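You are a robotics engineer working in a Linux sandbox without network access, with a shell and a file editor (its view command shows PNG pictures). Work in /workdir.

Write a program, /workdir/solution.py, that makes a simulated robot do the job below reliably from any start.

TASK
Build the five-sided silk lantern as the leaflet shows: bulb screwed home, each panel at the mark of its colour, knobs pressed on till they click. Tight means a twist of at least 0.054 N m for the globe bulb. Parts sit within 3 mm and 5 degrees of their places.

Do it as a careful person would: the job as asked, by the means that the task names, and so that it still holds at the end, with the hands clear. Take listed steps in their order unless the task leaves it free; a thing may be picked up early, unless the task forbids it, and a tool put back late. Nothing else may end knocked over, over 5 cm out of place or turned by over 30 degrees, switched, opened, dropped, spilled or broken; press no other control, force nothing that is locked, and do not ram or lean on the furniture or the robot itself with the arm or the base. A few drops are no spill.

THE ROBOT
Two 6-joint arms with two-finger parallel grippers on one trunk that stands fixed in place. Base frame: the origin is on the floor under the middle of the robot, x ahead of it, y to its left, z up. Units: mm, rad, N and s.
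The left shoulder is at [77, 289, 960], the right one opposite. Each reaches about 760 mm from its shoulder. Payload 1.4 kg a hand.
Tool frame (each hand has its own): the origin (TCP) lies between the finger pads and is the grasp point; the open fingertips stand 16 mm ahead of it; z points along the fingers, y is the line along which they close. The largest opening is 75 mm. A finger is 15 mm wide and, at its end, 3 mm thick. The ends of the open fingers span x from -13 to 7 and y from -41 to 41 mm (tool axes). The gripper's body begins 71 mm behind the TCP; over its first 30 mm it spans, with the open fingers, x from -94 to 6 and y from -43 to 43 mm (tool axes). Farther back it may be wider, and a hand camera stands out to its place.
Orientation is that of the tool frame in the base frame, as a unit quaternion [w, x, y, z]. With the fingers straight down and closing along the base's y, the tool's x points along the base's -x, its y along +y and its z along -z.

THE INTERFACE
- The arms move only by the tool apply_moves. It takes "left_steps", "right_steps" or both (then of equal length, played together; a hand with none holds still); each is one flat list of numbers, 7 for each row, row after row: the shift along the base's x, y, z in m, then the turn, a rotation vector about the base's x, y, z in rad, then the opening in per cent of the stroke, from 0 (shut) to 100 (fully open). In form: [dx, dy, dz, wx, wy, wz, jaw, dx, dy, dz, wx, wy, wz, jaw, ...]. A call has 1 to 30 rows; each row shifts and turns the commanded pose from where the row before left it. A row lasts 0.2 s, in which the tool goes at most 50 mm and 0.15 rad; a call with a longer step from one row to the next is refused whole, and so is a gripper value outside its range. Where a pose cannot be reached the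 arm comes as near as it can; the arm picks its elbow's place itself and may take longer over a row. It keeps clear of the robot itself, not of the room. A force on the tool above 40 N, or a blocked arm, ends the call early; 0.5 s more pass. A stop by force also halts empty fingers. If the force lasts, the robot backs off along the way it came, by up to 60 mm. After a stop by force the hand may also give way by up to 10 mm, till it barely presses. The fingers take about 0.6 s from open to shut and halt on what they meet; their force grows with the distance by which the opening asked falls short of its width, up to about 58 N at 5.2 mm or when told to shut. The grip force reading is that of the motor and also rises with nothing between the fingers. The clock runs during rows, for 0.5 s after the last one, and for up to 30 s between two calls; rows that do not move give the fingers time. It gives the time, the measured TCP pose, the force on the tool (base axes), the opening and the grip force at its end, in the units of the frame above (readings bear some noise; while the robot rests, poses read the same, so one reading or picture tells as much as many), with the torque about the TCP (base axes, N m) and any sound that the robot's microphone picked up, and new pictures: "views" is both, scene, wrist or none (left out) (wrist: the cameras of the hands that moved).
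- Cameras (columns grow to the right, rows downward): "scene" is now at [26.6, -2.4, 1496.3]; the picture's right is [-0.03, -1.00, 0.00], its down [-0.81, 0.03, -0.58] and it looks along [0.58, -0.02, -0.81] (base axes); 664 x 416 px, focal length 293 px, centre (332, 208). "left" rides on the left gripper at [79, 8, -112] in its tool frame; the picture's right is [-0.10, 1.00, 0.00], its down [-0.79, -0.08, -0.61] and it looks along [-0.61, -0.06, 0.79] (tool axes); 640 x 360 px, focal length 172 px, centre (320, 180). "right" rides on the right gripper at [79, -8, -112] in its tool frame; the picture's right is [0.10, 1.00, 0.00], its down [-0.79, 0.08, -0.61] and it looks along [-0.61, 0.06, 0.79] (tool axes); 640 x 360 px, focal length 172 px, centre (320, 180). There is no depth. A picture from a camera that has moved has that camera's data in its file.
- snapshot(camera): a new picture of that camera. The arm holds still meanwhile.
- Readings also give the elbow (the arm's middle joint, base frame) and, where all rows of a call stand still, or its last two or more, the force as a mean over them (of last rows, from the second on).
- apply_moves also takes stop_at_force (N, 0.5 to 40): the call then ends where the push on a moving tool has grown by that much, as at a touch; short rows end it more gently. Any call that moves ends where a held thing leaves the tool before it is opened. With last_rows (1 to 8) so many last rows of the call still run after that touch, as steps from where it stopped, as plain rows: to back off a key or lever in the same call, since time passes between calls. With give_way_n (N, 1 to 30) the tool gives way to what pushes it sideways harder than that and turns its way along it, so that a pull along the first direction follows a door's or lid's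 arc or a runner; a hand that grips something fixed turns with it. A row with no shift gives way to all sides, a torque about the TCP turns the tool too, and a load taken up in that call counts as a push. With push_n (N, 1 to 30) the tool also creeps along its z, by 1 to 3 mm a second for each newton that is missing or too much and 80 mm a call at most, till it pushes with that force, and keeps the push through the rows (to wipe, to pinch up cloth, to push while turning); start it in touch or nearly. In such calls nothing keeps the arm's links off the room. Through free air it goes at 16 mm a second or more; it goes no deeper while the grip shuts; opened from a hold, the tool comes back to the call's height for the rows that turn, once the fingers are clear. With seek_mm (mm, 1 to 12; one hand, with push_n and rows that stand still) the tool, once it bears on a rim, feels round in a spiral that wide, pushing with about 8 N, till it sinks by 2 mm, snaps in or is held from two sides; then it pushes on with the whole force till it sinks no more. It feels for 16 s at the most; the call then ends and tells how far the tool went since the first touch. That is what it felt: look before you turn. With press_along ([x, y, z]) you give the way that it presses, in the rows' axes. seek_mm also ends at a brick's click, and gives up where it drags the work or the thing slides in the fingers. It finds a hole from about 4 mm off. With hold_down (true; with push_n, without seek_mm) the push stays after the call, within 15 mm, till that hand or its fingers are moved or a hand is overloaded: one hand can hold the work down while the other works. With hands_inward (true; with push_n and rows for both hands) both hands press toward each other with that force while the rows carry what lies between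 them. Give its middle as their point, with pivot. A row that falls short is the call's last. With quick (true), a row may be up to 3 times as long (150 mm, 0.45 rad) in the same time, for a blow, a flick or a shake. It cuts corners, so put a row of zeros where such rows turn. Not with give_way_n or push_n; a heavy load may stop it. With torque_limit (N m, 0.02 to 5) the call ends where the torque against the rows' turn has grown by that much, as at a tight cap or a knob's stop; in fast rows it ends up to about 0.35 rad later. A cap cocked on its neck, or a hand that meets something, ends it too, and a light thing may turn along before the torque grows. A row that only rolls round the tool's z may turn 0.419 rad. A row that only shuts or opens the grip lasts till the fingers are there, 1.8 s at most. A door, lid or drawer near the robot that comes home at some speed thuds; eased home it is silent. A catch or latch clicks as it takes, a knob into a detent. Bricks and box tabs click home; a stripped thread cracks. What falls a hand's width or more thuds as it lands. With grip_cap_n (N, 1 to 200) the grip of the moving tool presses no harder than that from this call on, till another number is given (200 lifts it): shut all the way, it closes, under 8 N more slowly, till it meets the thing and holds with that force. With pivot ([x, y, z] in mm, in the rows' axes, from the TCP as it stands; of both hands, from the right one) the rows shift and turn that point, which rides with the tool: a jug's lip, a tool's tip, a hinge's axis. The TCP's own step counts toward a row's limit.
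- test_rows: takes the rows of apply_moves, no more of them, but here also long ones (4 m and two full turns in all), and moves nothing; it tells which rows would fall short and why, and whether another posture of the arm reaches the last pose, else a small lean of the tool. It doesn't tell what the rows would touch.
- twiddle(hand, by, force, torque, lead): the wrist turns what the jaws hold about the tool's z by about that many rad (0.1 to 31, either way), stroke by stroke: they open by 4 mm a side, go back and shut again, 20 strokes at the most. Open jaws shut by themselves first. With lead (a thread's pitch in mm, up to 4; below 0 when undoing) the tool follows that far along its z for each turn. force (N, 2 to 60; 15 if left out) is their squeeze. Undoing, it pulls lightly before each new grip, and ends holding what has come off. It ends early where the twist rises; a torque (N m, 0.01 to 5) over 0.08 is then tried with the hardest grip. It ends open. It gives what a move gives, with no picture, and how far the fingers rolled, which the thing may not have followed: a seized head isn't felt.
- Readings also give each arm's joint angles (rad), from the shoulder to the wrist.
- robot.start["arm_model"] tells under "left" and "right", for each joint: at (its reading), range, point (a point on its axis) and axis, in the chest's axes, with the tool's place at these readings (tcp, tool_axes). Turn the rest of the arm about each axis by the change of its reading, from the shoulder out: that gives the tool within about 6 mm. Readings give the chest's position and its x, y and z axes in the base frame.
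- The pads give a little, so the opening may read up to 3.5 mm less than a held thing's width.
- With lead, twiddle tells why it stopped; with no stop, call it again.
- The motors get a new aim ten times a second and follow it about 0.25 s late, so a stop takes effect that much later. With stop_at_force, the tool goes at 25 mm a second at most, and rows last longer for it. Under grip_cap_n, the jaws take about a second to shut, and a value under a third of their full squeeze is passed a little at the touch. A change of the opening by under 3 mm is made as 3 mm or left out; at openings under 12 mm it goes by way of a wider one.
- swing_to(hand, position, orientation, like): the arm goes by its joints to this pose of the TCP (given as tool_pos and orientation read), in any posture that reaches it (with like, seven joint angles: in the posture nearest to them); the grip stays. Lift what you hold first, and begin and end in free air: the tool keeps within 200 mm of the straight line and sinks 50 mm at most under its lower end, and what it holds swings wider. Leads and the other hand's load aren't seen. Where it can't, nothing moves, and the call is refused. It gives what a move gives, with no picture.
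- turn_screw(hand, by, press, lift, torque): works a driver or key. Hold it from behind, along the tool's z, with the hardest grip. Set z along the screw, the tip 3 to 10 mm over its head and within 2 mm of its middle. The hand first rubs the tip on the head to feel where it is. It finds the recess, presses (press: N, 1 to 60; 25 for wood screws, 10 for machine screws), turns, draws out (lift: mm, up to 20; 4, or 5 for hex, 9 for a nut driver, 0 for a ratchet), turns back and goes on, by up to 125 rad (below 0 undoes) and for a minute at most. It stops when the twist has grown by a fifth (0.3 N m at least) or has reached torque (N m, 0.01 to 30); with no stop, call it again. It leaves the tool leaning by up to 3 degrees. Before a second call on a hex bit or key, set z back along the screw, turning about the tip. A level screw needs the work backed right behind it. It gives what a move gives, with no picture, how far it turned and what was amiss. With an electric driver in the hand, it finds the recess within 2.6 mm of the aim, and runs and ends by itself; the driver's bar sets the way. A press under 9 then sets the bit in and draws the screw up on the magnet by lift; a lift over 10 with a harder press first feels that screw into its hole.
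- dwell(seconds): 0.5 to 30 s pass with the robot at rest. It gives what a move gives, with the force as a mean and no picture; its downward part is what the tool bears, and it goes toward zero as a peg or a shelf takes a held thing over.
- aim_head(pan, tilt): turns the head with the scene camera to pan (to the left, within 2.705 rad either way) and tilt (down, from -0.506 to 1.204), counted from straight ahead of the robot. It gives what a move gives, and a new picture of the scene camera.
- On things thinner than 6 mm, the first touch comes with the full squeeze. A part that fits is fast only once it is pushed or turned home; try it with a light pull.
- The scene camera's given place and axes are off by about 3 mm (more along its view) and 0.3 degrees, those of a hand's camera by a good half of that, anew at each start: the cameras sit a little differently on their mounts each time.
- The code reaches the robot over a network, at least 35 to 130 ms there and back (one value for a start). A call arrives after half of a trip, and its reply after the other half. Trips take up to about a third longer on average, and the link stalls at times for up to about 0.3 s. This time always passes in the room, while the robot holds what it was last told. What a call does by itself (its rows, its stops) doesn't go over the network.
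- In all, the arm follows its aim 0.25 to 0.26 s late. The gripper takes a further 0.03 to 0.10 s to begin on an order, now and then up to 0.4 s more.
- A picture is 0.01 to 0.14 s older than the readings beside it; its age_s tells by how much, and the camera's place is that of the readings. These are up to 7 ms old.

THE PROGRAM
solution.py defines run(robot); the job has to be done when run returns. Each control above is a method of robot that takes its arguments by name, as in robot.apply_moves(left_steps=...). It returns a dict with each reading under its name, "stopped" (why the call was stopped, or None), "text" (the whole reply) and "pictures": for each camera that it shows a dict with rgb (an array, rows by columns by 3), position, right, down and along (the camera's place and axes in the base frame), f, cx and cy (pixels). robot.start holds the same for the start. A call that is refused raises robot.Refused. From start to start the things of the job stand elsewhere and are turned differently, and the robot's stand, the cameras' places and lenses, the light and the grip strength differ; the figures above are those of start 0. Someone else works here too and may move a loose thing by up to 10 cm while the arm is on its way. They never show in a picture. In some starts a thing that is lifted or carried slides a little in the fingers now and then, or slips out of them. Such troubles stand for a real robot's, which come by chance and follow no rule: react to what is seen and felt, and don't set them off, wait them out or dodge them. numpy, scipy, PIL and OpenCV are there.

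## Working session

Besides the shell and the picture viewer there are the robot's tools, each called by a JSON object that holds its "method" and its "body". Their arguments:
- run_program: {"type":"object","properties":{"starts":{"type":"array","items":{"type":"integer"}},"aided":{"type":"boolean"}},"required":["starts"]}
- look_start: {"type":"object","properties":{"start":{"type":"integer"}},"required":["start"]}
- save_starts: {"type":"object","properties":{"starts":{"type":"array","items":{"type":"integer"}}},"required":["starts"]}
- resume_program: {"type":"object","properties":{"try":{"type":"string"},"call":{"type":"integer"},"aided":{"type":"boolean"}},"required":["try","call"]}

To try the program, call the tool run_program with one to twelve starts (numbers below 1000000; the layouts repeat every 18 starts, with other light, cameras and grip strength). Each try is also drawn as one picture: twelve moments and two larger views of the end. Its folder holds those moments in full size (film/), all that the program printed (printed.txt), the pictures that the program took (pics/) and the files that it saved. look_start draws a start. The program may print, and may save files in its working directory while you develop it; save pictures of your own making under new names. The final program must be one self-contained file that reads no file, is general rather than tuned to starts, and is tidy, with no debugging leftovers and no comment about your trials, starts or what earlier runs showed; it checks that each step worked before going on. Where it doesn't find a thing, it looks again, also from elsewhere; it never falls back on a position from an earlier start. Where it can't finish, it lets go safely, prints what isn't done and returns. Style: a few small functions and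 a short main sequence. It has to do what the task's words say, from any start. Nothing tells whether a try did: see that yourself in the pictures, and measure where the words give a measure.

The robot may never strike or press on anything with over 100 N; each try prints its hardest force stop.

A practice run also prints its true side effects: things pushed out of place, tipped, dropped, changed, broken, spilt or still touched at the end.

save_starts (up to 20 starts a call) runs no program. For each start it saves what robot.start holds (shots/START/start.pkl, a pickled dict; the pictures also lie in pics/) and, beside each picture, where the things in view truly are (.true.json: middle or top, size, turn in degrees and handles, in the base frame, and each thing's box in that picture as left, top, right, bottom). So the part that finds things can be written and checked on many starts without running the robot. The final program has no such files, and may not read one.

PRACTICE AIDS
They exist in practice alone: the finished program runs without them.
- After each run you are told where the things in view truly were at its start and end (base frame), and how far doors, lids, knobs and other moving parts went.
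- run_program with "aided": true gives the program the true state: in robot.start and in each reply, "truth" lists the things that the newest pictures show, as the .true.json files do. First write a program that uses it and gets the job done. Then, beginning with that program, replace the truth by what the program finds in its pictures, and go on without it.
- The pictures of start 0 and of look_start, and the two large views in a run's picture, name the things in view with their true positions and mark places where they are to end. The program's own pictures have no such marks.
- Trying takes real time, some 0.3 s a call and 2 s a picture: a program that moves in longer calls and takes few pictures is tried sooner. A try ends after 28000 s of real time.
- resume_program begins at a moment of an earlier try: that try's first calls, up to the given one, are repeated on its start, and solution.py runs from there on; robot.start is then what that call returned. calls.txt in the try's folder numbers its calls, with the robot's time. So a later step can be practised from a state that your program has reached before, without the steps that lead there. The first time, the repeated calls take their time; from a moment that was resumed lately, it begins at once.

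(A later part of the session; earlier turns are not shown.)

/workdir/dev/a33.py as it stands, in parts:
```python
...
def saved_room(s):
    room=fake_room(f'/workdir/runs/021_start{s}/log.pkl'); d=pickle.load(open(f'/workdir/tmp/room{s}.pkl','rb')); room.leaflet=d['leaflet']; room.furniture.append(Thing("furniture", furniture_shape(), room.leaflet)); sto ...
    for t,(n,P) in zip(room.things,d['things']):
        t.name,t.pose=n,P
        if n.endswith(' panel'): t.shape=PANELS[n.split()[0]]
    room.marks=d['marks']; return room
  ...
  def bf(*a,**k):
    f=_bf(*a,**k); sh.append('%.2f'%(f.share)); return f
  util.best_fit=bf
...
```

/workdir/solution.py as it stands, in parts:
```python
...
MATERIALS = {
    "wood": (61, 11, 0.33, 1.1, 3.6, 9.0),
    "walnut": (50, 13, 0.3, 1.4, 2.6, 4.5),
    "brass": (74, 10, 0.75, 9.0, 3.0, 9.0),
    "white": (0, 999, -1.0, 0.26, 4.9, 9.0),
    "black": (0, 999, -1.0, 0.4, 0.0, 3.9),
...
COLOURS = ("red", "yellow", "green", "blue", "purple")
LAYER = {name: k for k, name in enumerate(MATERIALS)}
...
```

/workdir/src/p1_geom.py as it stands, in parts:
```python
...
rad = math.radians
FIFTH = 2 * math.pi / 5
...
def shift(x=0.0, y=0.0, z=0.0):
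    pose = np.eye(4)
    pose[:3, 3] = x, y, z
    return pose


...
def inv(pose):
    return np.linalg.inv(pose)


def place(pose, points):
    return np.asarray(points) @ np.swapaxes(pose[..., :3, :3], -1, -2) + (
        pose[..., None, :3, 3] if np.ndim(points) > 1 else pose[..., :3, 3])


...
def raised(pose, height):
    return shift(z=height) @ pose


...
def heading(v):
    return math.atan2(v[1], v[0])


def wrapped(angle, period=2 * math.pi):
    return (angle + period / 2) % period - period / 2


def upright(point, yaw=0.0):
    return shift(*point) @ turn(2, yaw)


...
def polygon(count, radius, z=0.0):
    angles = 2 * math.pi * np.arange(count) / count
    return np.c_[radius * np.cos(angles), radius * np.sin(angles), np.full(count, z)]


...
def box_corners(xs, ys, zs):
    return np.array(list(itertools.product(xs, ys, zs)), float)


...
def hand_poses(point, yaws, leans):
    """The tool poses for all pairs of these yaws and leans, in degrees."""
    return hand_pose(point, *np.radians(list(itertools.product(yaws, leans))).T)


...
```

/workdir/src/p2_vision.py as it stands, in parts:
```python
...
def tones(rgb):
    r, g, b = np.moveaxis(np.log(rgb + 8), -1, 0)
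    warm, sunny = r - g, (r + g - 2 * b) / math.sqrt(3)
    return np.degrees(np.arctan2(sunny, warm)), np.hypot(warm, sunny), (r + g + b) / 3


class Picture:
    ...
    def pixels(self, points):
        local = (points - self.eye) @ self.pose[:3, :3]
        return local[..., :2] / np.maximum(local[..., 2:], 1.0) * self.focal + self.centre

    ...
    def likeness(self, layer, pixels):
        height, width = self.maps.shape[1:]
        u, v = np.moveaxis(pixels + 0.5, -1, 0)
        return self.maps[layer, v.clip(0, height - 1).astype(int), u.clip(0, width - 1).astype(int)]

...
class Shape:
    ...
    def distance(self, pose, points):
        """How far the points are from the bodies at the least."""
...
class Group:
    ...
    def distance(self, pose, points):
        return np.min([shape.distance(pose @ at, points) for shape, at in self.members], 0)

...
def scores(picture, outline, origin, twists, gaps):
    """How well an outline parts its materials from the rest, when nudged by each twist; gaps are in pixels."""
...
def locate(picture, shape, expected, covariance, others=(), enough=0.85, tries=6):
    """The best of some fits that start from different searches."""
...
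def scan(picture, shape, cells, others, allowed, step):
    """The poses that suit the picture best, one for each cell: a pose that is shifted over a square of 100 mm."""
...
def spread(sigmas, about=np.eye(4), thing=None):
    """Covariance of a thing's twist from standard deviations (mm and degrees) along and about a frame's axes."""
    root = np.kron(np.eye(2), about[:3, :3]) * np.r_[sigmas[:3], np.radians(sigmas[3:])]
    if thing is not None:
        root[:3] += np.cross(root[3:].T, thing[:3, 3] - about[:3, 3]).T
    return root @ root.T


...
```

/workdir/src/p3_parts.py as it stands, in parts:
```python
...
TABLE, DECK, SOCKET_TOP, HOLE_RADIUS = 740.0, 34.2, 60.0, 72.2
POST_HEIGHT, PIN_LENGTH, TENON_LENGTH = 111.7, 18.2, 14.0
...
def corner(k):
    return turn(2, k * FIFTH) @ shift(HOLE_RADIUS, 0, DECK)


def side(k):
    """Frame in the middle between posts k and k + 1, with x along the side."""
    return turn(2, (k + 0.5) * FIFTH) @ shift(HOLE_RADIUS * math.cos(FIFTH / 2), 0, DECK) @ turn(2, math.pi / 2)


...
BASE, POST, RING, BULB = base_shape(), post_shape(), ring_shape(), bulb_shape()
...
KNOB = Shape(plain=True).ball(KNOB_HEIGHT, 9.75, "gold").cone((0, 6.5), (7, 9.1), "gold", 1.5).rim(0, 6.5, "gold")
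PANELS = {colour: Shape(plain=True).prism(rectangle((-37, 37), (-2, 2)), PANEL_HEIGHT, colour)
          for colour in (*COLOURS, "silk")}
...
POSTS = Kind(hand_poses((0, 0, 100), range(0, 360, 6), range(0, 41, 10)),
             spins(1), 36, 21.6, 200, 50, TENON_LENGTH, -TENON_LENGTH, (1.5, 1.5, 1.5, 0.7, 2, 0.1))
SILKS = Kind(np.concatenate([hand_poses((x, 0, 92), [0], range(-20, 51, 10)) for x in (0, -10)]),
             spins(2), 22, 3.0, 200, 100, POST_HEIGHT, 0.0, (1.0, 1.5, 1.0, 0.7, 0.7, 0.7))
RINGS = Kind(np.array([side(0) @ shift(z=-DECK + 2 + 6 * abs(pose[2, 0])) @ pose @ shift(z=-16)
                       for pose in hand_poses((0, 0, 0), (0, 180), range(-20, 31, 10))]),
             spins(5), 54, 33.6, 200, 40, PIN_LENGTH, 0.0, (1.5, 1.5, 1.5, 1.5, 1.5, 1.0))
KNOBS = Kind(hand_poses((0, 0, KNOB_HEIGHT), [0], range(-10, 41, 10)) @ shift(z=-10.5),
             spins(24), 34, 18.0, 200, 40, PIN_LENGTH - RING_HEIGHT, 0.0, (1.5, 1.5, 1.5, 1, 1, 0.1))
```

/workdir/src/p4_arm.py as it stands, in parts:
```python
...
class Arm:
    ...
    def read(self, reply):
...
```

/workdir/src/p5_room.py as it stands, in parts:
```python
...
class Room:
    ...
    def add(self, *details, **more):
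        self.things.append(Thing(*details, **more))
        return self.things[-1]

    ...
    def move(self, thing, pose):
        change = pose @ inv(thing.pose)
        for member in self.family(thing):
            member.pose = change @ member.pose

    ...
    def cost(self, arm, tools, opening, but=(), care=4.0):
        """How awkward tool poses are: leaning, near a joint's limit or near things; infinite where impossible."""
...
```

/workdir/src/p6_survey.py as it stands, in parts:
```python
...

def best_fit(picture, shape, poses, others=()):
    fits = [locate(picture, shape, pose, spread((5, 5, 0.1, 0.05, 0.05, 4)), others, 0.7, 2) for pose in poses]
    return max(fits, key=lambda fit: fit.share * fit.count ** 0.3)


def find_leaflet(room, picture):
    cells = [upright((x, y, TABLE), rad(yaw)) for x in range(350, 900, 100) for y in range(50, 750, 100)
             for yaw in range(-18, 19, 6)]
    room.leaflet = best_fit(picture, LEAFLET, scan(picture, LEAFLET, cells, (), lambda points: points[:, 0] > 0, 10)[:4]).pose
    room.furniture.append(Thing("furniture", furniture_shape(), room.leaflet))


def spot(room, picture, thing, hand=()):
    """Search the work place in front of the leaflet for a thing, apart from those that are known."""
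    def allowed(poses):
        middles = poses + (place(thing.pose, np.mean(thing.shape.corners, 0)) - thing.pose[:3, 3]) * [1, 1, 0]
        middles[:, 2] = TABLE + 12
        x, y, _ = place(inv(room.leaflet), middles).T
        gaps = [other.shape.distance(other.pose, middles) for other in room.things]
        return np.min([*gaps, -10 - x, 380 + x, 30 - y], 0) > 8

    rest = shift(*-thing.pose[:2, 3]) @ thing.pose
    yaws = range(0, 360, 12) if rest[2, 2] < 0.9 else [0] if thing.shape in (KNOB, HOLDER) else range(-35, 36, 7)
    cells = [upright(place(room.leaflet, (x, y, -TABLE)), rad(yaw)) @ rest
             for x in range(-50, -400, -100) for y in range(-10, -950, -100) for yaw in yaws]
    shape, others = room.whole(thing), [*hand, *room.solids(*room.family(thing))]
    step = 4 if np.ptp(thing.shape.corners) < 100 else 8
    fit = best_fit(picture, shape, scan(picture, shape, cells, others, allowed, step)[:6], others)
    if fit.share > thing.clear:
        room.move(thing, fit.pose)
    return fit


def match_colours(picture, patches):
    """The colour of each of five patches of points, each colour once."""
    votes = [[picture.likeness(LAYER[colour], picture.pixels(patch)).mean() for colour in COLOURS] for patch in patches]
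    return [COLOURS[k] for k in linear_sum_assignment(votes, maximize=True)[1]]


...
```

View /workdir/tmp/a.png

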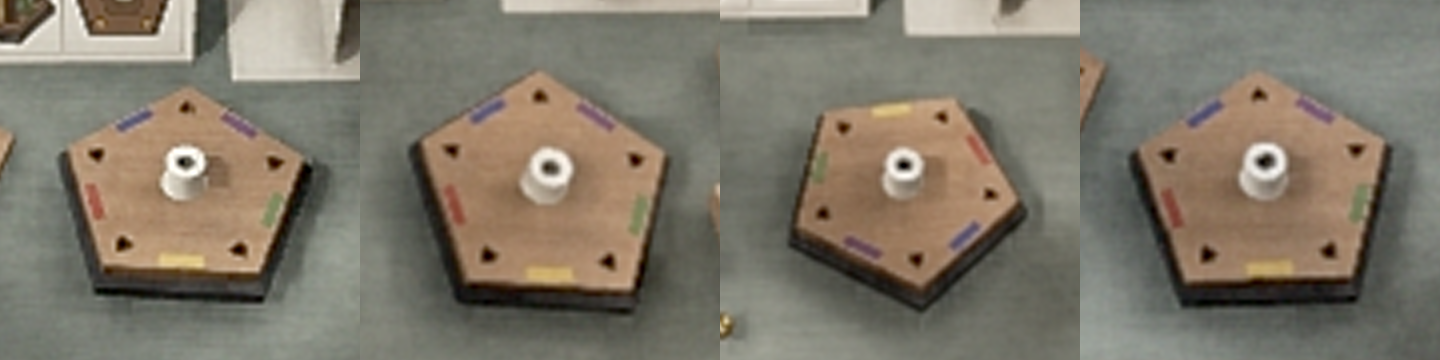

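```bash
cd /workdir
python - <<'E'
p='src/p6_survey.py'; s=open(p).read()
a=s.index('def best_fit'); b=s.index('def find_leaflet')
s=s[:a]+'''def best_fit(picture, shape, poses, others=()):
    """The best pose near any of these, and how clearly the shape shows there."""
    found = []
    for pose in poses:
        fit = locate(picture, shape, pose, spread((5, 5, 0.1, 0.05, 0.05, 4)), others, 0.7, 2)
        outline = shape.outline(fit.pose, picture.eye, others)
        found.append((fit.pose, fit.share * scores(picture, outline, fit.pose[:3, 3], np.zeros((1, 6)), (1.5, 2.5))[0]))
    return max(found, key=lambda pair: pair[1])


'''+s[b:]
s=s.replace("10)[:4]).pose","10)[:4])[0]")
s=s.replace('''    fit = best_fit(picture, shape, scan(picture, shape, cells, others, allowed, step)[:6], others)
    if fit.share > thing.clear:
        room.move(thing, fit.pose)
    return fit
''','''    pose, clear = best_fit(picture, shape, scan(picture, shape, cells, others, allowed, step)[:5], others)
    if clear > thing.clear:
        room.move(thing, pose)
''')
s=s.replace('''    votes = [[picture.likeness(LAYER[colour], picture.pixels(patch)).mean() for colour in COLOURS] for patch in patches]
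''','''    columns, rows = np.moveaxis(picture.pixels(np.array(patches)).round().astype(int), -1, 0)
    hue, saturation, _ = tones(picture.rgb[rows, columns].mean(1))
    votes = saturation[:, None] * np.cos(np.radians(hue[:, None] - [MATERIALS[colour][0] for colour in COLOURS]))
''')
open(p,'w').write(s)
p='dev/a33.py'; s=open(p).read()
s=s.replace("sh.append('%.2f'%(f.share))","sh.append('%.2f'%(f[1]))")
open(p,'w').write(s)
E
cat > src/p7_plan.py <<'E'
# ---------------------------------------------------------------- choosing an arm and a grasp

STAND_OFF, HOVER, DETOUR = 55.0, 28.0, 2.5
Move = namedtuple("Move", "cost arm grasp start end")


def holding_costs(room, arm, thing, pose, lift):
    """How awkward it is to take or leave a part at a pose, for each of its like turns and each grasp."""
    kind = thing.kind
    tools = pose @ kind.turns[:, None] @ kind.grasps
    costs = np.zeros(tools.shape[:2])
    for poses, opening in ((raised(tools, lift), kind.width), (tools, kind.opening), (tools, kind.width),
                           (tools @ shift(z=-STAND_OFF), kind.opening)):
        fair = np.isfinite(costs)
        costs[fair] += room.cost(arm, poses[fair], opening, [thing]) / 3
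    return costs


def best_move(room, thing, start, end, lift):
    """The least awkward way to take a part from one pose to another in one grasp."""
    moves, kind = [], thing.kind
    for arm in room.arms:
        picks, puts = holding_costs(room, arm, thing, start, kind.lift), holding_costs(room, arm, thing, end, lift)
        costs = picks.min(0) + puts.min(0)
        k = costs.argmin()
        moves.append(Move(costs[k], arm, kind.grasps[k], start @ kind.turns[picks[:, k].argmin()],
                          end @ kind.turns[puts[:, k].argmin()]))
    return min(moves, key=lambda move: move.cost)


E
cd dev; export OMP_NUM_THREADS=1 OPENBLAS_NUM_THREADS=1; (python a33.py 21 0 1 2 3 4 5 6 7 8 > ../tmp/o1.txt 2>&1 &  python a33.py 21 9 10 11 12 13 14 15 16 17 > ../tmp/o2.txt 2>&1; wait); cat ../tmp/o1.txt ../tmp/o2.txt
```

```text
0 0.78 0.60 0.78 0.15 0.41 0.75 0.80 0.93 0.88 0.85 0.84 0.77 | ba3 ye5 bl4 gr6 re6 pu5 bu2 brygp 37s
1 0.61 0.72 0.90 0.22 0.41 0.39 0.21 0.91 0.87 0.83 0.79 0.61 | ba6 ye7 bl11 gr7 re7 pu11 bu3 brygp 37s
2 0.77 0.54 0.80 0.24 0.30 0.66 0.28 0.93 0.90 0.82 0.75 0.73 | ba6 ye7 bl5 gr7 re7 pu5 bu7 brygp 38s
3 0.75 0.58 0.73 0.22 0.33 0.85 0.27 0.89 0.86 0.85 0.83 0.79 | ba4 ye3 bl5 gr3 re2 pu3 bu5 brygp 37s
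4 0.73 0.66 0.70 0.18 0.34 0.76 0.46 0.85 0.84 0.80 0.69 0.63 | ba1 ye2 bl6 gr2 re3 pu6 bu4 brygp 40s
5 0.29 0.64 0.87 0.21 0.30 0.75 0.31 0.90 0.77 0.73 0.71 0.71 | ba2 ye2 bl7 gr2 re3 pu7 bu8 brygp 39s
6 0.61 0.72 0.90 0.21 0.34 0.72 0.44 0.89 0.86 0.84 0.83 0.82 | ba2 ye5 bl5 gr6 re6 pu5 bu2 brygp 39s
7 0.69 0.63 0.84 0.18 0.44 0.78 0.73 0.91 0.89 0.86 0.86 0.84 | ba7 ye7 bl3 gr7 re7 pu3 bu4 brygp 39s
8 0.74 0.66 0.79 0.23 0.43 0.69 0.37 0.88 0.85 0.84 0.82 0.81 | ba2 ye4 bl3 gr4 re4 pu2 bu4 brygp 40s
9 0.75 0.58 0.71 0.15 0.34 0.86 0.38 0.93 0.90 0.88 0.80 0.80 | ba4 ye7 bl6 gr8 re8 pu7 bu5 brygp 37s
10 0.78 0.69 0.80 0.17 0.43 0.73 0.67 0.93 0.88 0.86 0.84 0.79 | ba3 ye4 bl1 gr4 re4 pu2 bu5 brygp 37s
11 0.68 0.50 0.64 0.15 0.41 0.68 0.31 0.77 0.75 0.75 0.78 0.72 | ba5 ye6 bl10 gr6 re7 pu9 bu5 brygp 39s
12 0.69 0.63 0.85 0.09 0.28 0.87 0.74 0.90 0.86 0.83 0.82 0.43 | ba7 ye6 pu109 gr5 re5 bl108 bu9 brygp 38s
13 0.72 0.63 0.89 0.21 0.24 0.69 0.26 0.90 0.69 0.68 0.68 0.43 | ba3 ye3 bl7 gr2 re3 pu7 bu2 brygp 41s
14 0.42 0.60 0.79 0.20 0.32 0.74 0.36 0.96 0.84 0.78 0.77 0.62 | ba6 ye12 bl12 gr12 re13 pu13 bu13 brygp 38s
15 0.41 0.67 0.89 0.19 0.33 0.76 0.48 0.88 0.82 0.80 0.76 0.62 | ba8 ye10 bl11 gr10 re10 pu12 bu10 brygp 40s
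16 0.83 0.63 0.81 0.19 0.37 0.58 0.43 0.95 0.88 0.83 0.79 0.87 | ba5 ye6 bl8 gr7 re7 pu8 bu5 brygp 41s
17 0.73 0.68 0.69 0.11 0.40 0.74 0.45 0.82 0.77 0.73 0.73 0.55 | ba1 ye2 bl3 gr2 re2 pu3 bu3 brygp 39s
```

```bash
cd /workdir/dev; cat > a37.py <<'E'
from a33 import *
room=saved_room(int(sys.argv[1])); print('leaflet',room.leaflet[:3,3])
R,L=room.right,room.left
def study(B):
    room.things=[room.base]; room.base.pose=B
    bulb=room.add('bulb',BULB,B@shift(z=46))
    posts=[room.add('post',POST,B@corner(k),kind=POSTS) for k in range(5)]
    po=max(holding_costs(room,R,p,p.pose,42).min() for p in posts)
    pans=[room.add('panel',PANELS['silk'],B@side(k),kind=SILKS) for k in range(5)]
    pa=max(holding_costs(room,R,p,p.pose,140).min() for p in pans)
    ring=room.add('ring',RING,B@shift(z=DECK+POST_HEIGHT),kind=RINGS)
    ri=holding_costs(room,L,ring,ring.pose,46).min()
    ks=[room.add('knob',KNOB,B@corner(k)@shift(z=POST_HEIGHT+10),kind=KNOBS) for k in range(5)]
    kl=[holding_costs(room,L,p,p.pose,36).min() for p in ks]
    return po,pa,ri,max(kl),sum(np.array(kl)<3)
for x in range(300,461,40):
    for y in range(-160,81,40):
        out=[]
        for yaw in (0,18,36,54):
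            a=math.atan2(-300-y,60-x)+rad(yaw)
            out.append(' '.join('%3.1f'%min(v,9.9) for v in study(upright((x,y,740),a))))
        print(x,'%4d'%y,'rR%d'%math.hypot(x-60,y+300),' | '.join(out),flush=True)
E
export OMP_NUM_THREADS=1 OPENBLAS_NUM_THREADS=1; time timeout 560 python a37.py 0
```

```text
leaflet [687.25 368.65 739.96]
300 -160 rR277 0.1 9.9 0.2 1.6 5.0 | 0.0 0.4 0.2 1.6 5.0 | 0.0 1.8 0.2 1.6 5.0 | 0.0 0.4 0.2 1.6 5.0
300 -120 rR300 0.0 9.9 0.1 1.3 5.0 | 0.0 0.5 0.1 1.3 5.0 | 0.0 1.0 0.1 1.3 5.0 | 0.0 0.5 0.1 1.3 5.0
300  -80 rR325 0.1 9.9 0.1 1.2 5.0 | 0.1 0.5 0.1 1.2 5.0 | 0.1 0.8 0.1 1.0 5.0 | 0.1 0.5 0.1 1.1 5.0
300  -40 rR353 0.1 9.9 0.1 0.9 5.0 | 0.1 0.9 0.1 0.9 5.0 | 0.1 0.9 0.1 0.9 5.0 | 0.1 0.9 0.1 0.9 5.0
300    0 rR384 0.1 9.9 0.1 0.9 5.0 | 0.1 9.9 0.1 0.9 5.0 | 0.1 2.5 0.1 0.8 5.0 | 0.1 9.9 0.1 0.9 5.0
300   40 rR416 0.1 9.9 0.1 0.7 5.0 | 0.1 9.9 0.1 0.7 5.0 | 0.1 9.9 0.1 0.7 5.0 | 0.1 9.9 0.1 0.7 5.0
300   80 rR449 0.1 9.9 0.1 0.7 5.0 | 0.1 9.9 0.1 0.7 5.0 | 0.1 9.9 0.1 0.6 5.0 | 0.1 9.9 0.1 0.6 5.0
340 -160 rR313 0.1 9.9 0.2 1.6 5.0 | 0.1 0.5 0.2 1.6 5.0 | 0.1 0.8 0.2 1.6 5.0 | 0.1 0.5 0.2 1.6 5.0
340 -120 rR332 0.1 9.9 0.1 1.6 5.0 | 0.1 0.6 0.1 1.6 5.0 | 0.1 0.8 0.1 1.6 5.0 | 0.1 0.6 0.2 1.5 5.0
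340  -80 rR356 0.1 9.9 0.1 1.3 5.0 | 0.1 1.0 0.1 1.3 5.0 | 0.1 1.0 0.1 1.3 5.0 | 0.1 1.0 0.1 1.3 5.0
340  -40 rR382 0.1 9.9 0.1 1.0 5.0 | 0.1 9.9 0.1 1.0 5.0 | 0.1 2.2 0.1 1.0 5.0 | 0.1 9.9 0.1 0.9 5.0
340    0 rR410 0.1 9.9 0.1 0.9 5.0 | 0.1 9.9 0.1 0.9 5.0 | 0.1 9.9 0.1 0.9 5.0 | 0.1 9.9 0.1 0.9 5.0
340   40 rR440 0.1 9.9 0.1 0.9 5.0 | 0.1 9.9 0.1 0.9 5.0 | 0.1 9.9 0.1 0.8 5.0 | 0.1 9.9 0.1 0.8 5.0
340   80 rR472 0.2 9.9 0.1 0.7 5.0 | 0.2 9.9 0.1 0.7 5.0 | 0.3 9.9 0.1 0.7 5.0 | 0.2 9.9 0.1 0.7 5.0
380 -160 rR349 0.1 9.9 0.2 9.9 4.0 | 0.1 0.9 0.2 9.9 4.0 | 0.1 0.9 0.2 9.9 4.0 | 0.1 0.9 0.2 9.9 4.0
380 -120 rR367 0.1 9.9 0.2 1.6 5.0 | 0.1 1.4 0.2 1.6 5.0 | 0.1 1.2 0.2 1.6 5.0 | 0.1 1.4 0.2 1.6 5.0
380  -80 rR388 0.1 9.9 0.1 1.4 5.0 | 0.1 9.9 0.1 1.6 5.0 | 0.1 3.4 0.1 1.6 5.0 | 0.1 9.9 0.2 1.3 5.0
380  -40 rR412 0.1 9.9 0.1 1.3 5.0 | 0.1 9.9 0.1 1.3 5.0 | 0.1 9.9 0.1 1.3 5.0 | 0.1 9.9 0.1 1.3 5.0
380    0 rR438 0.1 9.9 0.1 1.0 5.0 | 0.1 9.9 0.1 1.0 5.0 | 0.1 9.9 0.1 1.0 5.0 | 0.1 9.9 0.1 0.9 5.0
380   40 rR466 0.2 9.9 0.1 0.9 5.0 | 0.2 9.9 0.1 0.9 5.0 | 0.2 9.9 0.1 0.9 5.0 | 0.2 9.9 0.1 0.9 5.0
380   80 rR496 0.2 9.9 0.1 0.9 5.0 | 0.3 9.9 0.1 0.9 5.0 | 0.3 9.9 0.1 0.9 5.0 | 0.3 9.9 0.1 0.9 5.0
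420 -160 rR386 0.1 9.9 9.9 9.9 3.0 | 0.1 9.9 0.3 9.9 3.0 | 0.1 2.9 1.2 9.9 4.0 | 0.1 9.9 0.3 9.9 3.0
420 -120 rR402 0.1 9.9 0.2 2.1 5.0 | 0.1 9.9 0.2 9.9 4.0 | 0.1 9.9 0.2 9.9 4.0 | 0.1 9.9 0.2 9.9 4.0
420  -80 rR421 0.1 9.9 0.2 1.6 5.0 | 0.1 9.9 0.2 1.6 5.0 | 0.1 9.9 0.2 1.6 5.0 | 0.1 9.9 0.2 1.6 5.0
420  -40 rR444 0.1 9.9 0.1 1.3 5.0 | 0.1 9.9 0.1 1.6 5.0 | 0.1 9.9 0.1 1.6 5.0 | 0.1 9.9 0.1 1.3 5.0
420    0 rR468 0.2 9.9 0.1 1.3 5.0 | 0.2 9.9 0.1 1.3 5.0 | 0.2 9.9 0.1 1.3 5.0 | 0.2 9.9 0.1 1.3 5.0
420   40 rR495 0.2 9.9 0.1 1.0 5.0 | 0.3 9.9 0.1 1.1 5.0 | 0.3 9.9 0.1 1.1 5.0 | 0.3 9.9 0.1 1.0 5.0
420   80 rR523 0.4 9.9 0.1 0.9 5.0 | 0.4 9.9 0.1 0.9 5.0 | 1.1 9.9 0.1 0.9 5.0 | 0.4 9.9 0.1 0.9 5.0
460 -160 rR423 0.1 9.9 9.9 9.9 3.0 | 0.1 9.9 9.9 9.9 3.0 | 0.1 9.9 9.9 9.9 2.0 | 0.1 9.9 9.9 9.9 2.0
460 -120 rR438 0.1 9.9 1.0 9.9 3.0 | 0.1 9.9 0.3 9.9 3.0 | 0.1 9.9 0.3 9.9 4.0 | 0.1 9.9 0.3 9.9 3.0
460  -80 rR456 0.1 9.9 0.2 1.7 5.0 | 0.2 9.9 0.2 9.9 4.0 | 0.2 9.9 0.2 9.9 4.0 | 0.2 9.9 0.2 9.9 4.0
460  -40 rR477 0.2 9.9 0.2 1.6 5.0 | 0.2 9.9 0.2 1.6 5.0 | 0.3 9.9 0.2 1.6 5.0 | 0.2 9.9 0.2 1.6 5.0
460    0 rR500 0.2 9.9 0.2 1.3 5.0 | 0.3 9.9 0.1 1.6 5.0 | 0.3 9.9 0.1 1.6 5.0 | 0.3 9.9 0.1 1.6 5.0
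460   40 rR524 0.4 9.9 0.1 1.3 5.0 | 0.4 9.9 0.1 1.3 5.0 | 1.1 9.9 0.1 1.3 5.0 | 0.4 9.9 0.1 1.3 5.0
460   80 rR551 0.4 9.9 0.1 1.2 5.0 | 9.9 9.9 0.1 1.2 5.0 | 9.9 9.9 0.1 1.3 5.0 | 9.9 9.9 0.1 1.2 5.0
real	0m56.474s
user	0m56.234s
sys	0m0.115s
```

```bash
cd /workdir/dev; cat > a38.py <<'E'
from a33 import *
for s in range(18):
    room=saved_room(s); pts=box_corners(np.arange(270,560,5.),np.arange(-250,150,5.),[750])
    rim=polygon(24,114)
    def free(ths): return np.min([t.shape.distance(t.pose,pts[:,None]+rim).min(1) for t in ths],0)>0
    big=[t for t in room.things if 'rack' in t.name or t.name in('ring',)]
    loc=place(inv(room.leaflet),pts); ok=free(big)&(loc[:,0]>-385+106)
    kn=np.min([np.linalg.norm(pts[:,:2]-k.pose[:2,3],axis=1) for k in room.knobs],0)>124
    r=np.hypot(pts[:,0]-60,pts[:,1]+300); b=room.base.pose[:3,3]
    i=np.where(ok,r,1e4).argmin(); j=np.where(ok&kn,r,1e4).argmin()
    yaw=wrapped(heading(room.base.pose[:3,0])-math.atan2(-300-b[1],60-b[0]),FIFTH)
    print(s,'leaflet',room.leaflet[:2,3].round(),'base',b[:2].round(),'rR %d yaw %d'%(math.hypot(b[0]-60,b[1]+300),abs(math.degrees(yaw))),'| best',pts[i,:2],'%d'%r[i],'| with knobs',pts[j,:2],'%d'%r[j],'rL %d'%math.hypot(pts[j,0]-60,pts[j,1]-300),'knob x min %d'%min(place(inv(room.leaflet),k.pose[:3,3])[0] for k in room.knobs))
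E
python a38.py
```

```text
0 leaflet [687. 369.] base [538. -42.] rR 542 yaw 4 | best [ 410. -105.] 400 | with knobs [ 410. -105.] 400 rL 535 knob x min -330
1 leaflet [515. 348.] base [ 386. -119.] rR 372 yaw 34 | best [ 270. -185.] 239 | with knobs [ 300. -180.] 268 rL 536 knob x min -335
2 leaflet [575. 270.] base [ 388. -173.] rR 351 yaw 3 | best [ 305. -245.] 251 | with knobs [ 305. -245.] 251 rL 597 knob x min -296
3 leaflet [529. 335.] base [ 339. -151.] rR 315 yaw 4 | best [ 270. -175.] 244 | with knobs [ 270. -175.] 244 rL 519 knob x min -336
4 leaflet [637. 492.] base [479.  45.] rR 542 yaw 3 | best [ 405. -235.] 351 | with knobs [ 405. -235.] 351 rL 636 knob x min -319
5 leaflet [587. 360.] base [ 394. -104.] rR 387 yaw 31 | best [ 305. -190.] 268 | with knobs [ 305. -190.] 268 rL 547 knob x min -314
6 leaflet [529. 310.] base [ 332. -131.] rR 320 yaw 10 | best [ 270. -220.] 224 | with knobs [ 270. -220.] 224 rL 560 knob x min -320
7 leaflet [625. 391.] base [469. -82.] rR 463 yaw 22 | best [ 340. -125.] 330 | with knobs [ 340. -125.] 330 rL 508 knob x min -317
8 leaflet [535. 314.] base [386. -97.] rR 383 yaw 2 | best [ 270. -215.] 226 | with knobs [ 270. -215.] 226 rL 556 knob x min -290
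9 leaflet [631. 426.] base [439. -28.] rR 466 yaw 28 | best [ 370. -105.] 366 | with knobs [ 370. -105.] 366 rL 510 knob x min -318
10 leaflet [580. 443.] base [438. -10.] rR 476 yaw 1 | best [290. -65.] 328 | with knobs [290. -65.] 328 rL 431 knob x min -314
11 leaflet [622. 312.] base [ 484. -123.] rR 459 yaw 13 | best [ 345. -135.] 329 | with knobs [ 415. -150.] 385 rL 573 knob x min -291
12 leaflet [533. 480.] base [345.  70.] rR 467 yaw 4 | best [ 280. -190.] 245 | with knobs [ 280. -190.] 245 rL 537 knob x min -325
13 leaflet [526. 348.] base [ 330. -141.] rR 312 yaw 24 | best [ 270. -170.] 246 | with knobs [ 270. -170.] 246 rL 514 knob x min -317
14 leaflet [597. 394.] base [ 432. -100.] rR 421 yaw 3 | best [ 310. -125.] 305 | with knobs [ 310. -125.] 305 rL 493 knob x min -301
15 leaflet [534. 449.] base [401.  -7.] rR 448 yaw 22 | best [ 270. -105.] 286 | with knobs [ 270. -105.] 286 rL 456 knob x min -337
16 leaflet [637. 428.] base [421. -34.] rR 448 yaw 1 | best [ 345. -105.] 345 | with knobs [ 345. -105.] 345 rL 495 knob x min -307
17 leaflet [674. 510.] base [459.  17.] rR 509 yaw 19 | best [ 415. -215.] 365 | with knobs [ 415. -215.] 365 rL 625 knob x min -318
```

```bash
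cd /workdir/dev; cat > a39.py <<'E'
from a33 import *
room=saved_room(0); R=room.right
gs=[(x,z,l) for x in (-10,0,10,20) for z in (92,98) for l in range(-20,61,10)]
K=SILKS._replace(grasps=np.concatenate([hand_poses((x,0,z),[0],[l]) for x,z,l in gs]))
def study(B,lift):
    room.things=[room.base]; room.base.pose=B
    bulb=room.add('bulb',BULB,B@shift(z=46))
    posts=[room.add('post',POST,B@corner(k),kind=POSTS) for k in range(5)]
    pans=[room.add('panel',PANELS['silk'],B@side(k),kind=K) for k in range(5)]
    cs=[holding_costs(room,R,p,p.pose,lift).min(0) for p in pans]; k=np.argmax([c.min() for c in cs])
    return '%3.1f %-12s'%(min(cs[k].min(),9.9),str(gs[cs[k].argmin()]).replace(' ',''))
for lift in (140,134,120):
  for r in (340,370,400,420,440,460,480):
    a=rad(38); print(lift,r,' | '.join(study(upright((60+r*math.cos(a),-300+r*math.sin(a),740),a+math.pi+rad(yaw)),lift) for yaw in (0,9,18,27,36)))
E
python a39.py
```

```text
140 340 9.9 (-10,92,-20) | 9.9 (-10,92,-20) | 0.7 (10,92,40)   | 0.5 (-10,92,10)  | 0.8 (-10,92,10) 
140 370 9.9 (-10,92,-20) | 9.9 (-10,92,-20) | 1.0 (10,92,40)   | 0.5 (-10,92,10)  | 1.3 (-10,92,10) 
140 400 9.9 (-10,92,-20) | 9.9 (-10,92,-20) | 3.3 (10,98,60)   | 0.6 (0,92,30)    | 9.9 (-10,92,-20)
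140 420 9.9 (-10,92,-20) | 9.9 (-10,92,-20) | 9.9 (-10,92,-20) | 0.9 (10,92,30)   | 9.9 (-10,92,-20)
140 440 9.9 (-10,92,-20) | 9.9 (-10,92,-20) | 9.9 (-10,92,-20) | 1.7 (10,92,40)   | 9.9 (-10,92,-20)
140 460 9.9 (-10,92,-20) | 9.9 (-10,92,-20) | 9.9 (-10,92,-20) | 9.9 (-10,92,-20) | 9.9 (-10,92,-20)
140 480 9.9 (-10,92,-20) | 9.9 (-10,92,-20) | 9.9 (-10,92,-20) | 9.9 (-10,92,-20) | 9.9 (-10,92,-20)
134 340 9.9 (-10,92,-20) | 9.9 (-10,92,-20) | 0.5 (0,92,30)    | 0.4 (-10,92,10)  | 0.5 (-10,92,10) 
134 370 9.9 (-10,92,-20) | 9.9 (-10,92,-20) | 0.7 (10,92,40)   | 0.4 (-10,92,10)  | 0.6 (-10,92,10) 
134 400 9.9 (-10,92,-20) | 9.9 (-10,92,-20) | 1.6 (10,92,50)   | 0.6 (10,98,40)   | 1.5 (-10,92,10) 
134 420 9.9 (-10,92,-20) | 9.9 (-10,92,-20) | 9.9 (-10,92,-20) | 0.6 (10,92,40)   | 9.9 (-10,92,-20)
134 440 9.9 (-10,92,-20) | 9.9 (-10,92,-20) | 9.9 (-10,92,-20) | 0.9 (10,92,40)   | 9.9 (-10,92,-20)
134 460 9.9 (-10,92,-20) | 9.9 (-10,92,-20) | 9.9 (-10,92,-20) | 2.7 (10,92,40)   | 9.9 (-10,92,-20)
134 480 9.9 (-10,92,-20) | 9.9 (-10,92,-20) | 9.9 (-10,92,-20) | 9.9 (-10,92,-20) | 9.9 (-10,92,-20)
120 340 9.9 (-10,92,-20) | 1.0 (10,92,30)   | 0.4 (0,98,30)    | 0.3 (-10,98,20)  | 0.4 (-10,92,10) 
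120 370 9.9 (-10,92,-20) | 9.9 (-10,92,-20) | 0.5 (0,92,30)    | 0.3 (0,98,30)    | 0.4 (-10,92,10) 
120 400 9.9 (-10,92,-20) | 9.9 (-10,92,-20) | 0.9 (10,92,40)   | 0.4 (0,92,30)    | 0.4 (-10,92,10) 
120 420 9.9 (-10,92,-20) | 9.9 (-10,92,-20) | 1.6 (10,92,50)   | 0.6 (10,98,40)   | 0.6 (-10,92,10) 
120 440 9.9 (-10,92,-20) | 9.9 (-10,92,-20) | 9.9 (-10,92,-20) | 0.7 (10,92,40)   | 1.8 (-10,92,10) 
120 460 9.9 (-10,92,-20) | 9.9 (-10,92,-20) | 9.9 (-10,92,-20) | 0.9 (10,98,50)   | 9.9 (-10,92,-20)
120 480 9.9 (-10,92,-20) | 9.9 (-10,92,-20) | 9.9 (-10,92,-20) | 1.9 (10,98,60)   | 9.9 (-10,92,-20)
```

```bash
cd /workdir/dev; cat e14.py; echo ------; cat e6.py; echo -----; cat e11.py; grep -v "^  \[" ../runs/020_start1/printed.txt | tail -32
```

```text
@guard
def run(robot):
    room=restore(robot); L,R=room.arms; P=room.P
    def say(tag):
        t=things(robot.truth,'bulb')[0]; print(robot.n,tag,(twist_to(P,R.pose)*DEG).round(1),'F',R.force,'T',R.reply['right_wrist_torque'],'o',R.opening,R.reply['right_grip_force'],t['yaw'],t['foot_top_z'],R.reply['stopped'])
    at=lambda a: shift(*P[:3,3])@turn(2,rad(a))@shift(*-P[:3,3])@P
    now=-80
    for stroke in range(3):
        R.follow([R.posture(at(a)) for a in np.linspace(now,80,int((80-now)/8)+2)[1:]]); R.settle(at(80),1); say('back'); R.grip(0,grip_cap_n=8); say('grip'); now=80
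        step=10
        while now>-80:
            R.follow([R.posture(at(a)) for a in np.linspace(now,now-step,step//5+1)[1:]],rest=2); now-=step; say('turn')
            if abs(R.reply['right_wrist_torque'][2])>0.2: break
        if now>-80: break
        R.grip(52)
    R.grip(52); say('open'); shot(R); checkpoint(room,'tight')
------
import re
@guard
def run(robot):
    L,R=Arm(robot,'left'),Arm(robot,'right'); T=robot.truth; raw=robot._r
    B=truth_base(things(T,'base')[0])
    L.swing(inverse(1,hand_pose((380,200,900),0))); R.swing(R.posture(hand_pose((330,-400,960),rad(20))))
    shown=0
    for yaw,lean in ((0,0),(0,25),(-90,0),(-110,20),(0,-25)):
      for y in (300,150,0):
        out=[]
        for z in (750,790,830,870,910,950):
            P=hand_pose((390,y,z),rad(yaw)+math.atan2(y-300,250)*(yaw==0),rad(lean)); t=twist_to(forward(1,L.aim),P)*[1e-3,1e-3,1e-3,1,1,1]
            r=raw.test_rows(left_steps=[float(v) for v in t]+[100]+[-0.009,0,0,0,0,0,100]*29)
            if shown<2: print(r['text']); shown+=1
            m=re.search(r'row (\d+)[^;)]*?(body|limit|far|reach|self)',r['text']); ms=re.findall(r'row (\d+): the arm would meet',r['text'])
            out.append((390-9*(int(m.group(1))-1),m.group(2)) if m else None); LOG.append(dict(call='test',P=P,text=r['text']))
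        print(yaw,lean,y,out)
    joint_go(L,hand_pose((330,250,930),rad(-20)))
    joint_go(R,hand_pose((400,-130,900),rad(20),rad(20))); see_base(R,B)
    G=hand_pose(B[:3,3]+[0,0,55],rad(20),rad(25)); joint_go(R,raised(G,60),jaw=70); see_base(R,B); R.glide(G,8); R.settle(G,1); R.grip(0)
    H=shift(-35,55,0)@hand_pose(G[:3,3],rad(60),rad(25)); w=jacobian(-1,R.q).T@np.array([0,0,14,0,0,0])/STIFFNESS
    R.play([R.q+w*k/4 for k in range(1,5)]); note(R,'load')
    R.play([R.posture(raised(G,8))+w]); note(R,'load')
    for k in range(1,5):
        q=R.posture(raised(nudged(G,twist_to(G,H)*k/4),8)); w=jacobian(-1,q).T@np.array([0,0,14,0,0,0])/STIFFNESS; R.play(np.linspace(R.aim,q+w,4)); note(R,'carry',H)
    shot(R); R.play(np.linspace(R.aim,R.posture(H),6)); note(R,'down',H); R.grip(70); R.glide(raised(H,100)); shot(R)
-----
@guard
def run(robot):
    room=truth_room(robot); L,R=room.arms; base=room.base
    R.swing(R.posture(hand_pose((260,-440,990),0))); L.swing(L.posture(hand_pose((330,100,950),rad(-40),rad(20))))
    room.go(L,hand_pose((380,-60,880),rad(-50),rad(25))); observe(room,L,base,reach=30,turns=(-6,-3,0,3,6))
    t=things(robot.start['truth'],'bulb')[0]
    room.go(L,hand_pose((400,230,850),rad(0),rad(10))); v=shot(L); observe(room,L,room.ring,view=v,reach=16,turns=(-3,0,3))
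    lying=lambda a: upright(t['centre'],a)@turn(1,rad(70.5))@shift(z=-32.5)
    sc,P=search(v[0],BULB,[lying(rad(a)) for a in range(0,360,10)],grid(10,2),v[1]); print(sc,P)
    bulb=Thing('bulb',BULB,P); room.things.append(bulb)
    dbt=lambda: spread([4,4,.5,.1,1,6],upright(place(bulb.pose,GLOBE_HEIGHT*UP),heading(bulb.pose[:3,2])),bulb.pose)
    bulb.doubt=dbt(); observe(room,L,bulb,view=v,reach=3)
    leans=range(-70,71,10); G=hand_poses((0,0,GLOBE_HEIGHT),(0,180),leans); seat0=base.pose@shift(z=SOCKET_TOP-12); rows=[];c=[]
    for g in G:
        for a in range(0,360,15):
            s=seat0@turn(2,rad(a)); rows.append(np.array([bulb.pose,raised(bulb.pose,60),raised(s,50),s])@g); c.append((g,a))
    rows=np.array(rows); i,m=room.choose(L,rows,56,(2-rows[:,0,2,2]**2-rows[:,3,2,2]**2),but=[bulb]); g,a=c[i]; print('bulb grasp',i//24//15*180,leans[i//24%15],a,m)
    room.go(L,raised(bulb.pose@g,60),jaw=56); bulb.doubt=dbt(); observe(room,L,bulb,reach=6)
    L.glide(raised(bulb.pose@g,28),8); bulb.doubt=dbt(); observe(room,L,bulb,reach=3); L.settle(raised(bulb.pose@g,28),1); L.glide(bulb.pose@g,5); note(L,'at',bulb.pose@g)
    L.hold=inv(L.pose)@bulb.pose; L.hold[1,3]-=place(L.hold,GLOBE_HEIGHT*UP)[1]; L.held=bulb; L.grip(0,grip_cap_n=25); note(L,'gripped')
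    L.glide(raised(L.pose,60),10); see_held(L,(1.5,1.5,1.5,3,3,3))
    seat=seat0@turn(2,rad(a)); room.go(L,raised(seat,45)@inv(L.hold)); v=shot(L); observe(room,L,base,view=v); see_held(L,(1,1,1,2,2,2),v)
    seat=base.pose@shift(z=SOCKET_TOP-12)@turn(2,rad(a)); L.glide(raised(seat,22)@inv(L.hold),6); v=shot(L); observe(room,L,base,view=v,reach=3); see_held(L,(1,1,1,2,2,2),v)
    room.seat=seat=base.pose@shift(z=SOCKET_TOP-12)@turn(2,rad(a)); room.bulb=bulb; L.grip(0); checkpoint(room,'hover')
    insert(L,seat,12,-2,0); shot(L,'in'); L.bear(2); relp(L,seat,'bear'); L.bear(0); P=L.pose; L.grip(56); L.held=None; shot(L,'free'); L.glide(raised(P,50),8); shot(L,'free'); L.grip(56); checkpoint(room,'stands')
115 back [-0.7  0.2 -2.2 -0.   0.6 79.9] F [ 1.3  1.1 -0.5] T [0.02, -0.02, -0.03] o 51.8 0.0 -134.0 [787.0, 851.0] None
116 grip [-1.6 -0.7 -2.3  0.1  0.9 79.9] F [ 0.88  0.95 -0.15] T [-0.03, 0.01, -0.01] o 39.8 5.9 -134.0 [787.0, 851.0] None
117 turn [-1.5 -0.3 -2.4 -0.1  0.7 70.5] F [-1.8  -1.39  0.12] T [-0.01, 0.03, 0.05] o 39.8 5.6 -143.0 [787.0, 851.0] None
118 turn [-1.6 -0.  -2.3  0.2  0.6 60. ] F [-2.09 -1.15 -0.02] T [-0.04, -0.01, 0.04] o 40.0 6.2 -154.0 [787.0, 851.0] None
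119 turn [-1.3 -0.  -2.1  0.   0.9 49.8] F [-2.57 -1.78  0.6 ] T [0.01, 0.0, 0.03] o 39.8 5.4 -164.0 [787.0, 851.0] None
120 turn [-0.8  0.  -2.2  0.1  0.1 40.1] F [-2.23 -0.71 -0.17] T [0.02, 0.11, 0.02] o 40.0 5.9 -174.0 [787.0, 851.0] None
121 turn [-0.7  0.  -2.  -0.1  0.4 29.8] F [-2.04 -0.97 -0.24] T [0.01, 0.08, 0.03] o 40.0 6.5 176.0 [786.0, 851.0] None
122 turn [-0.5  0.4 -2.1 -0.1  0.6 20.1] F [-3.32 -0.77  0.31] T [-0.02, -0.02, 0.07] o 40.0 6.0 166.0 [786.0, 851.0] None
123 turn [-0.4  0.3 -2.2 -0.1  0.3 10.2] F [-2.11 -1.05  0.22] T [0.06, 0.0, 0.05] o 40.0 5.4 157.0 [786.0, 851.0] None
124 turn [-0.1  0.2 -2.2  0.   0.1  0.4] F [-1.31  0.13  0.16] T [0.02, 0.03, 0.11] o 40.0 5.6 147.0 [786.0, 851.0] None
125 turn [ 0.3  0.3 -2.2 -0.   0.1 -9.5] F [ 0.32  0.74 -0.02] T [0.07, -0.02, 0.16] o 40.0 6.1 144.0 [786.0, 851.0] None
126 turn [  1.1   0.4  -2.   -0.2   0.  -20. ] F [1.39 1.04 0.05] T [0.06, 0.04, 0.13] o 38.9 6.9 144.0 [786.0, 851.0] None
127 turn [ -0.3   0.2  -1.8  -0.    0.1 -28.6] F [ 1.61  1.21 -0.14] T [0.03, -0.01, 0.3] o 39.5 9.9 144.0 [786.0, 851.0] None
128 open [  1.    0.4   0.5   0.3  -0.3 -30.5] F [ 1.68  0.96 -0.5 ] T [-0.02, -0.02, -0.01] o 52.5 0.0 144.0 [786.0, 851.0] None
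CHECKPOINT tight 129
```

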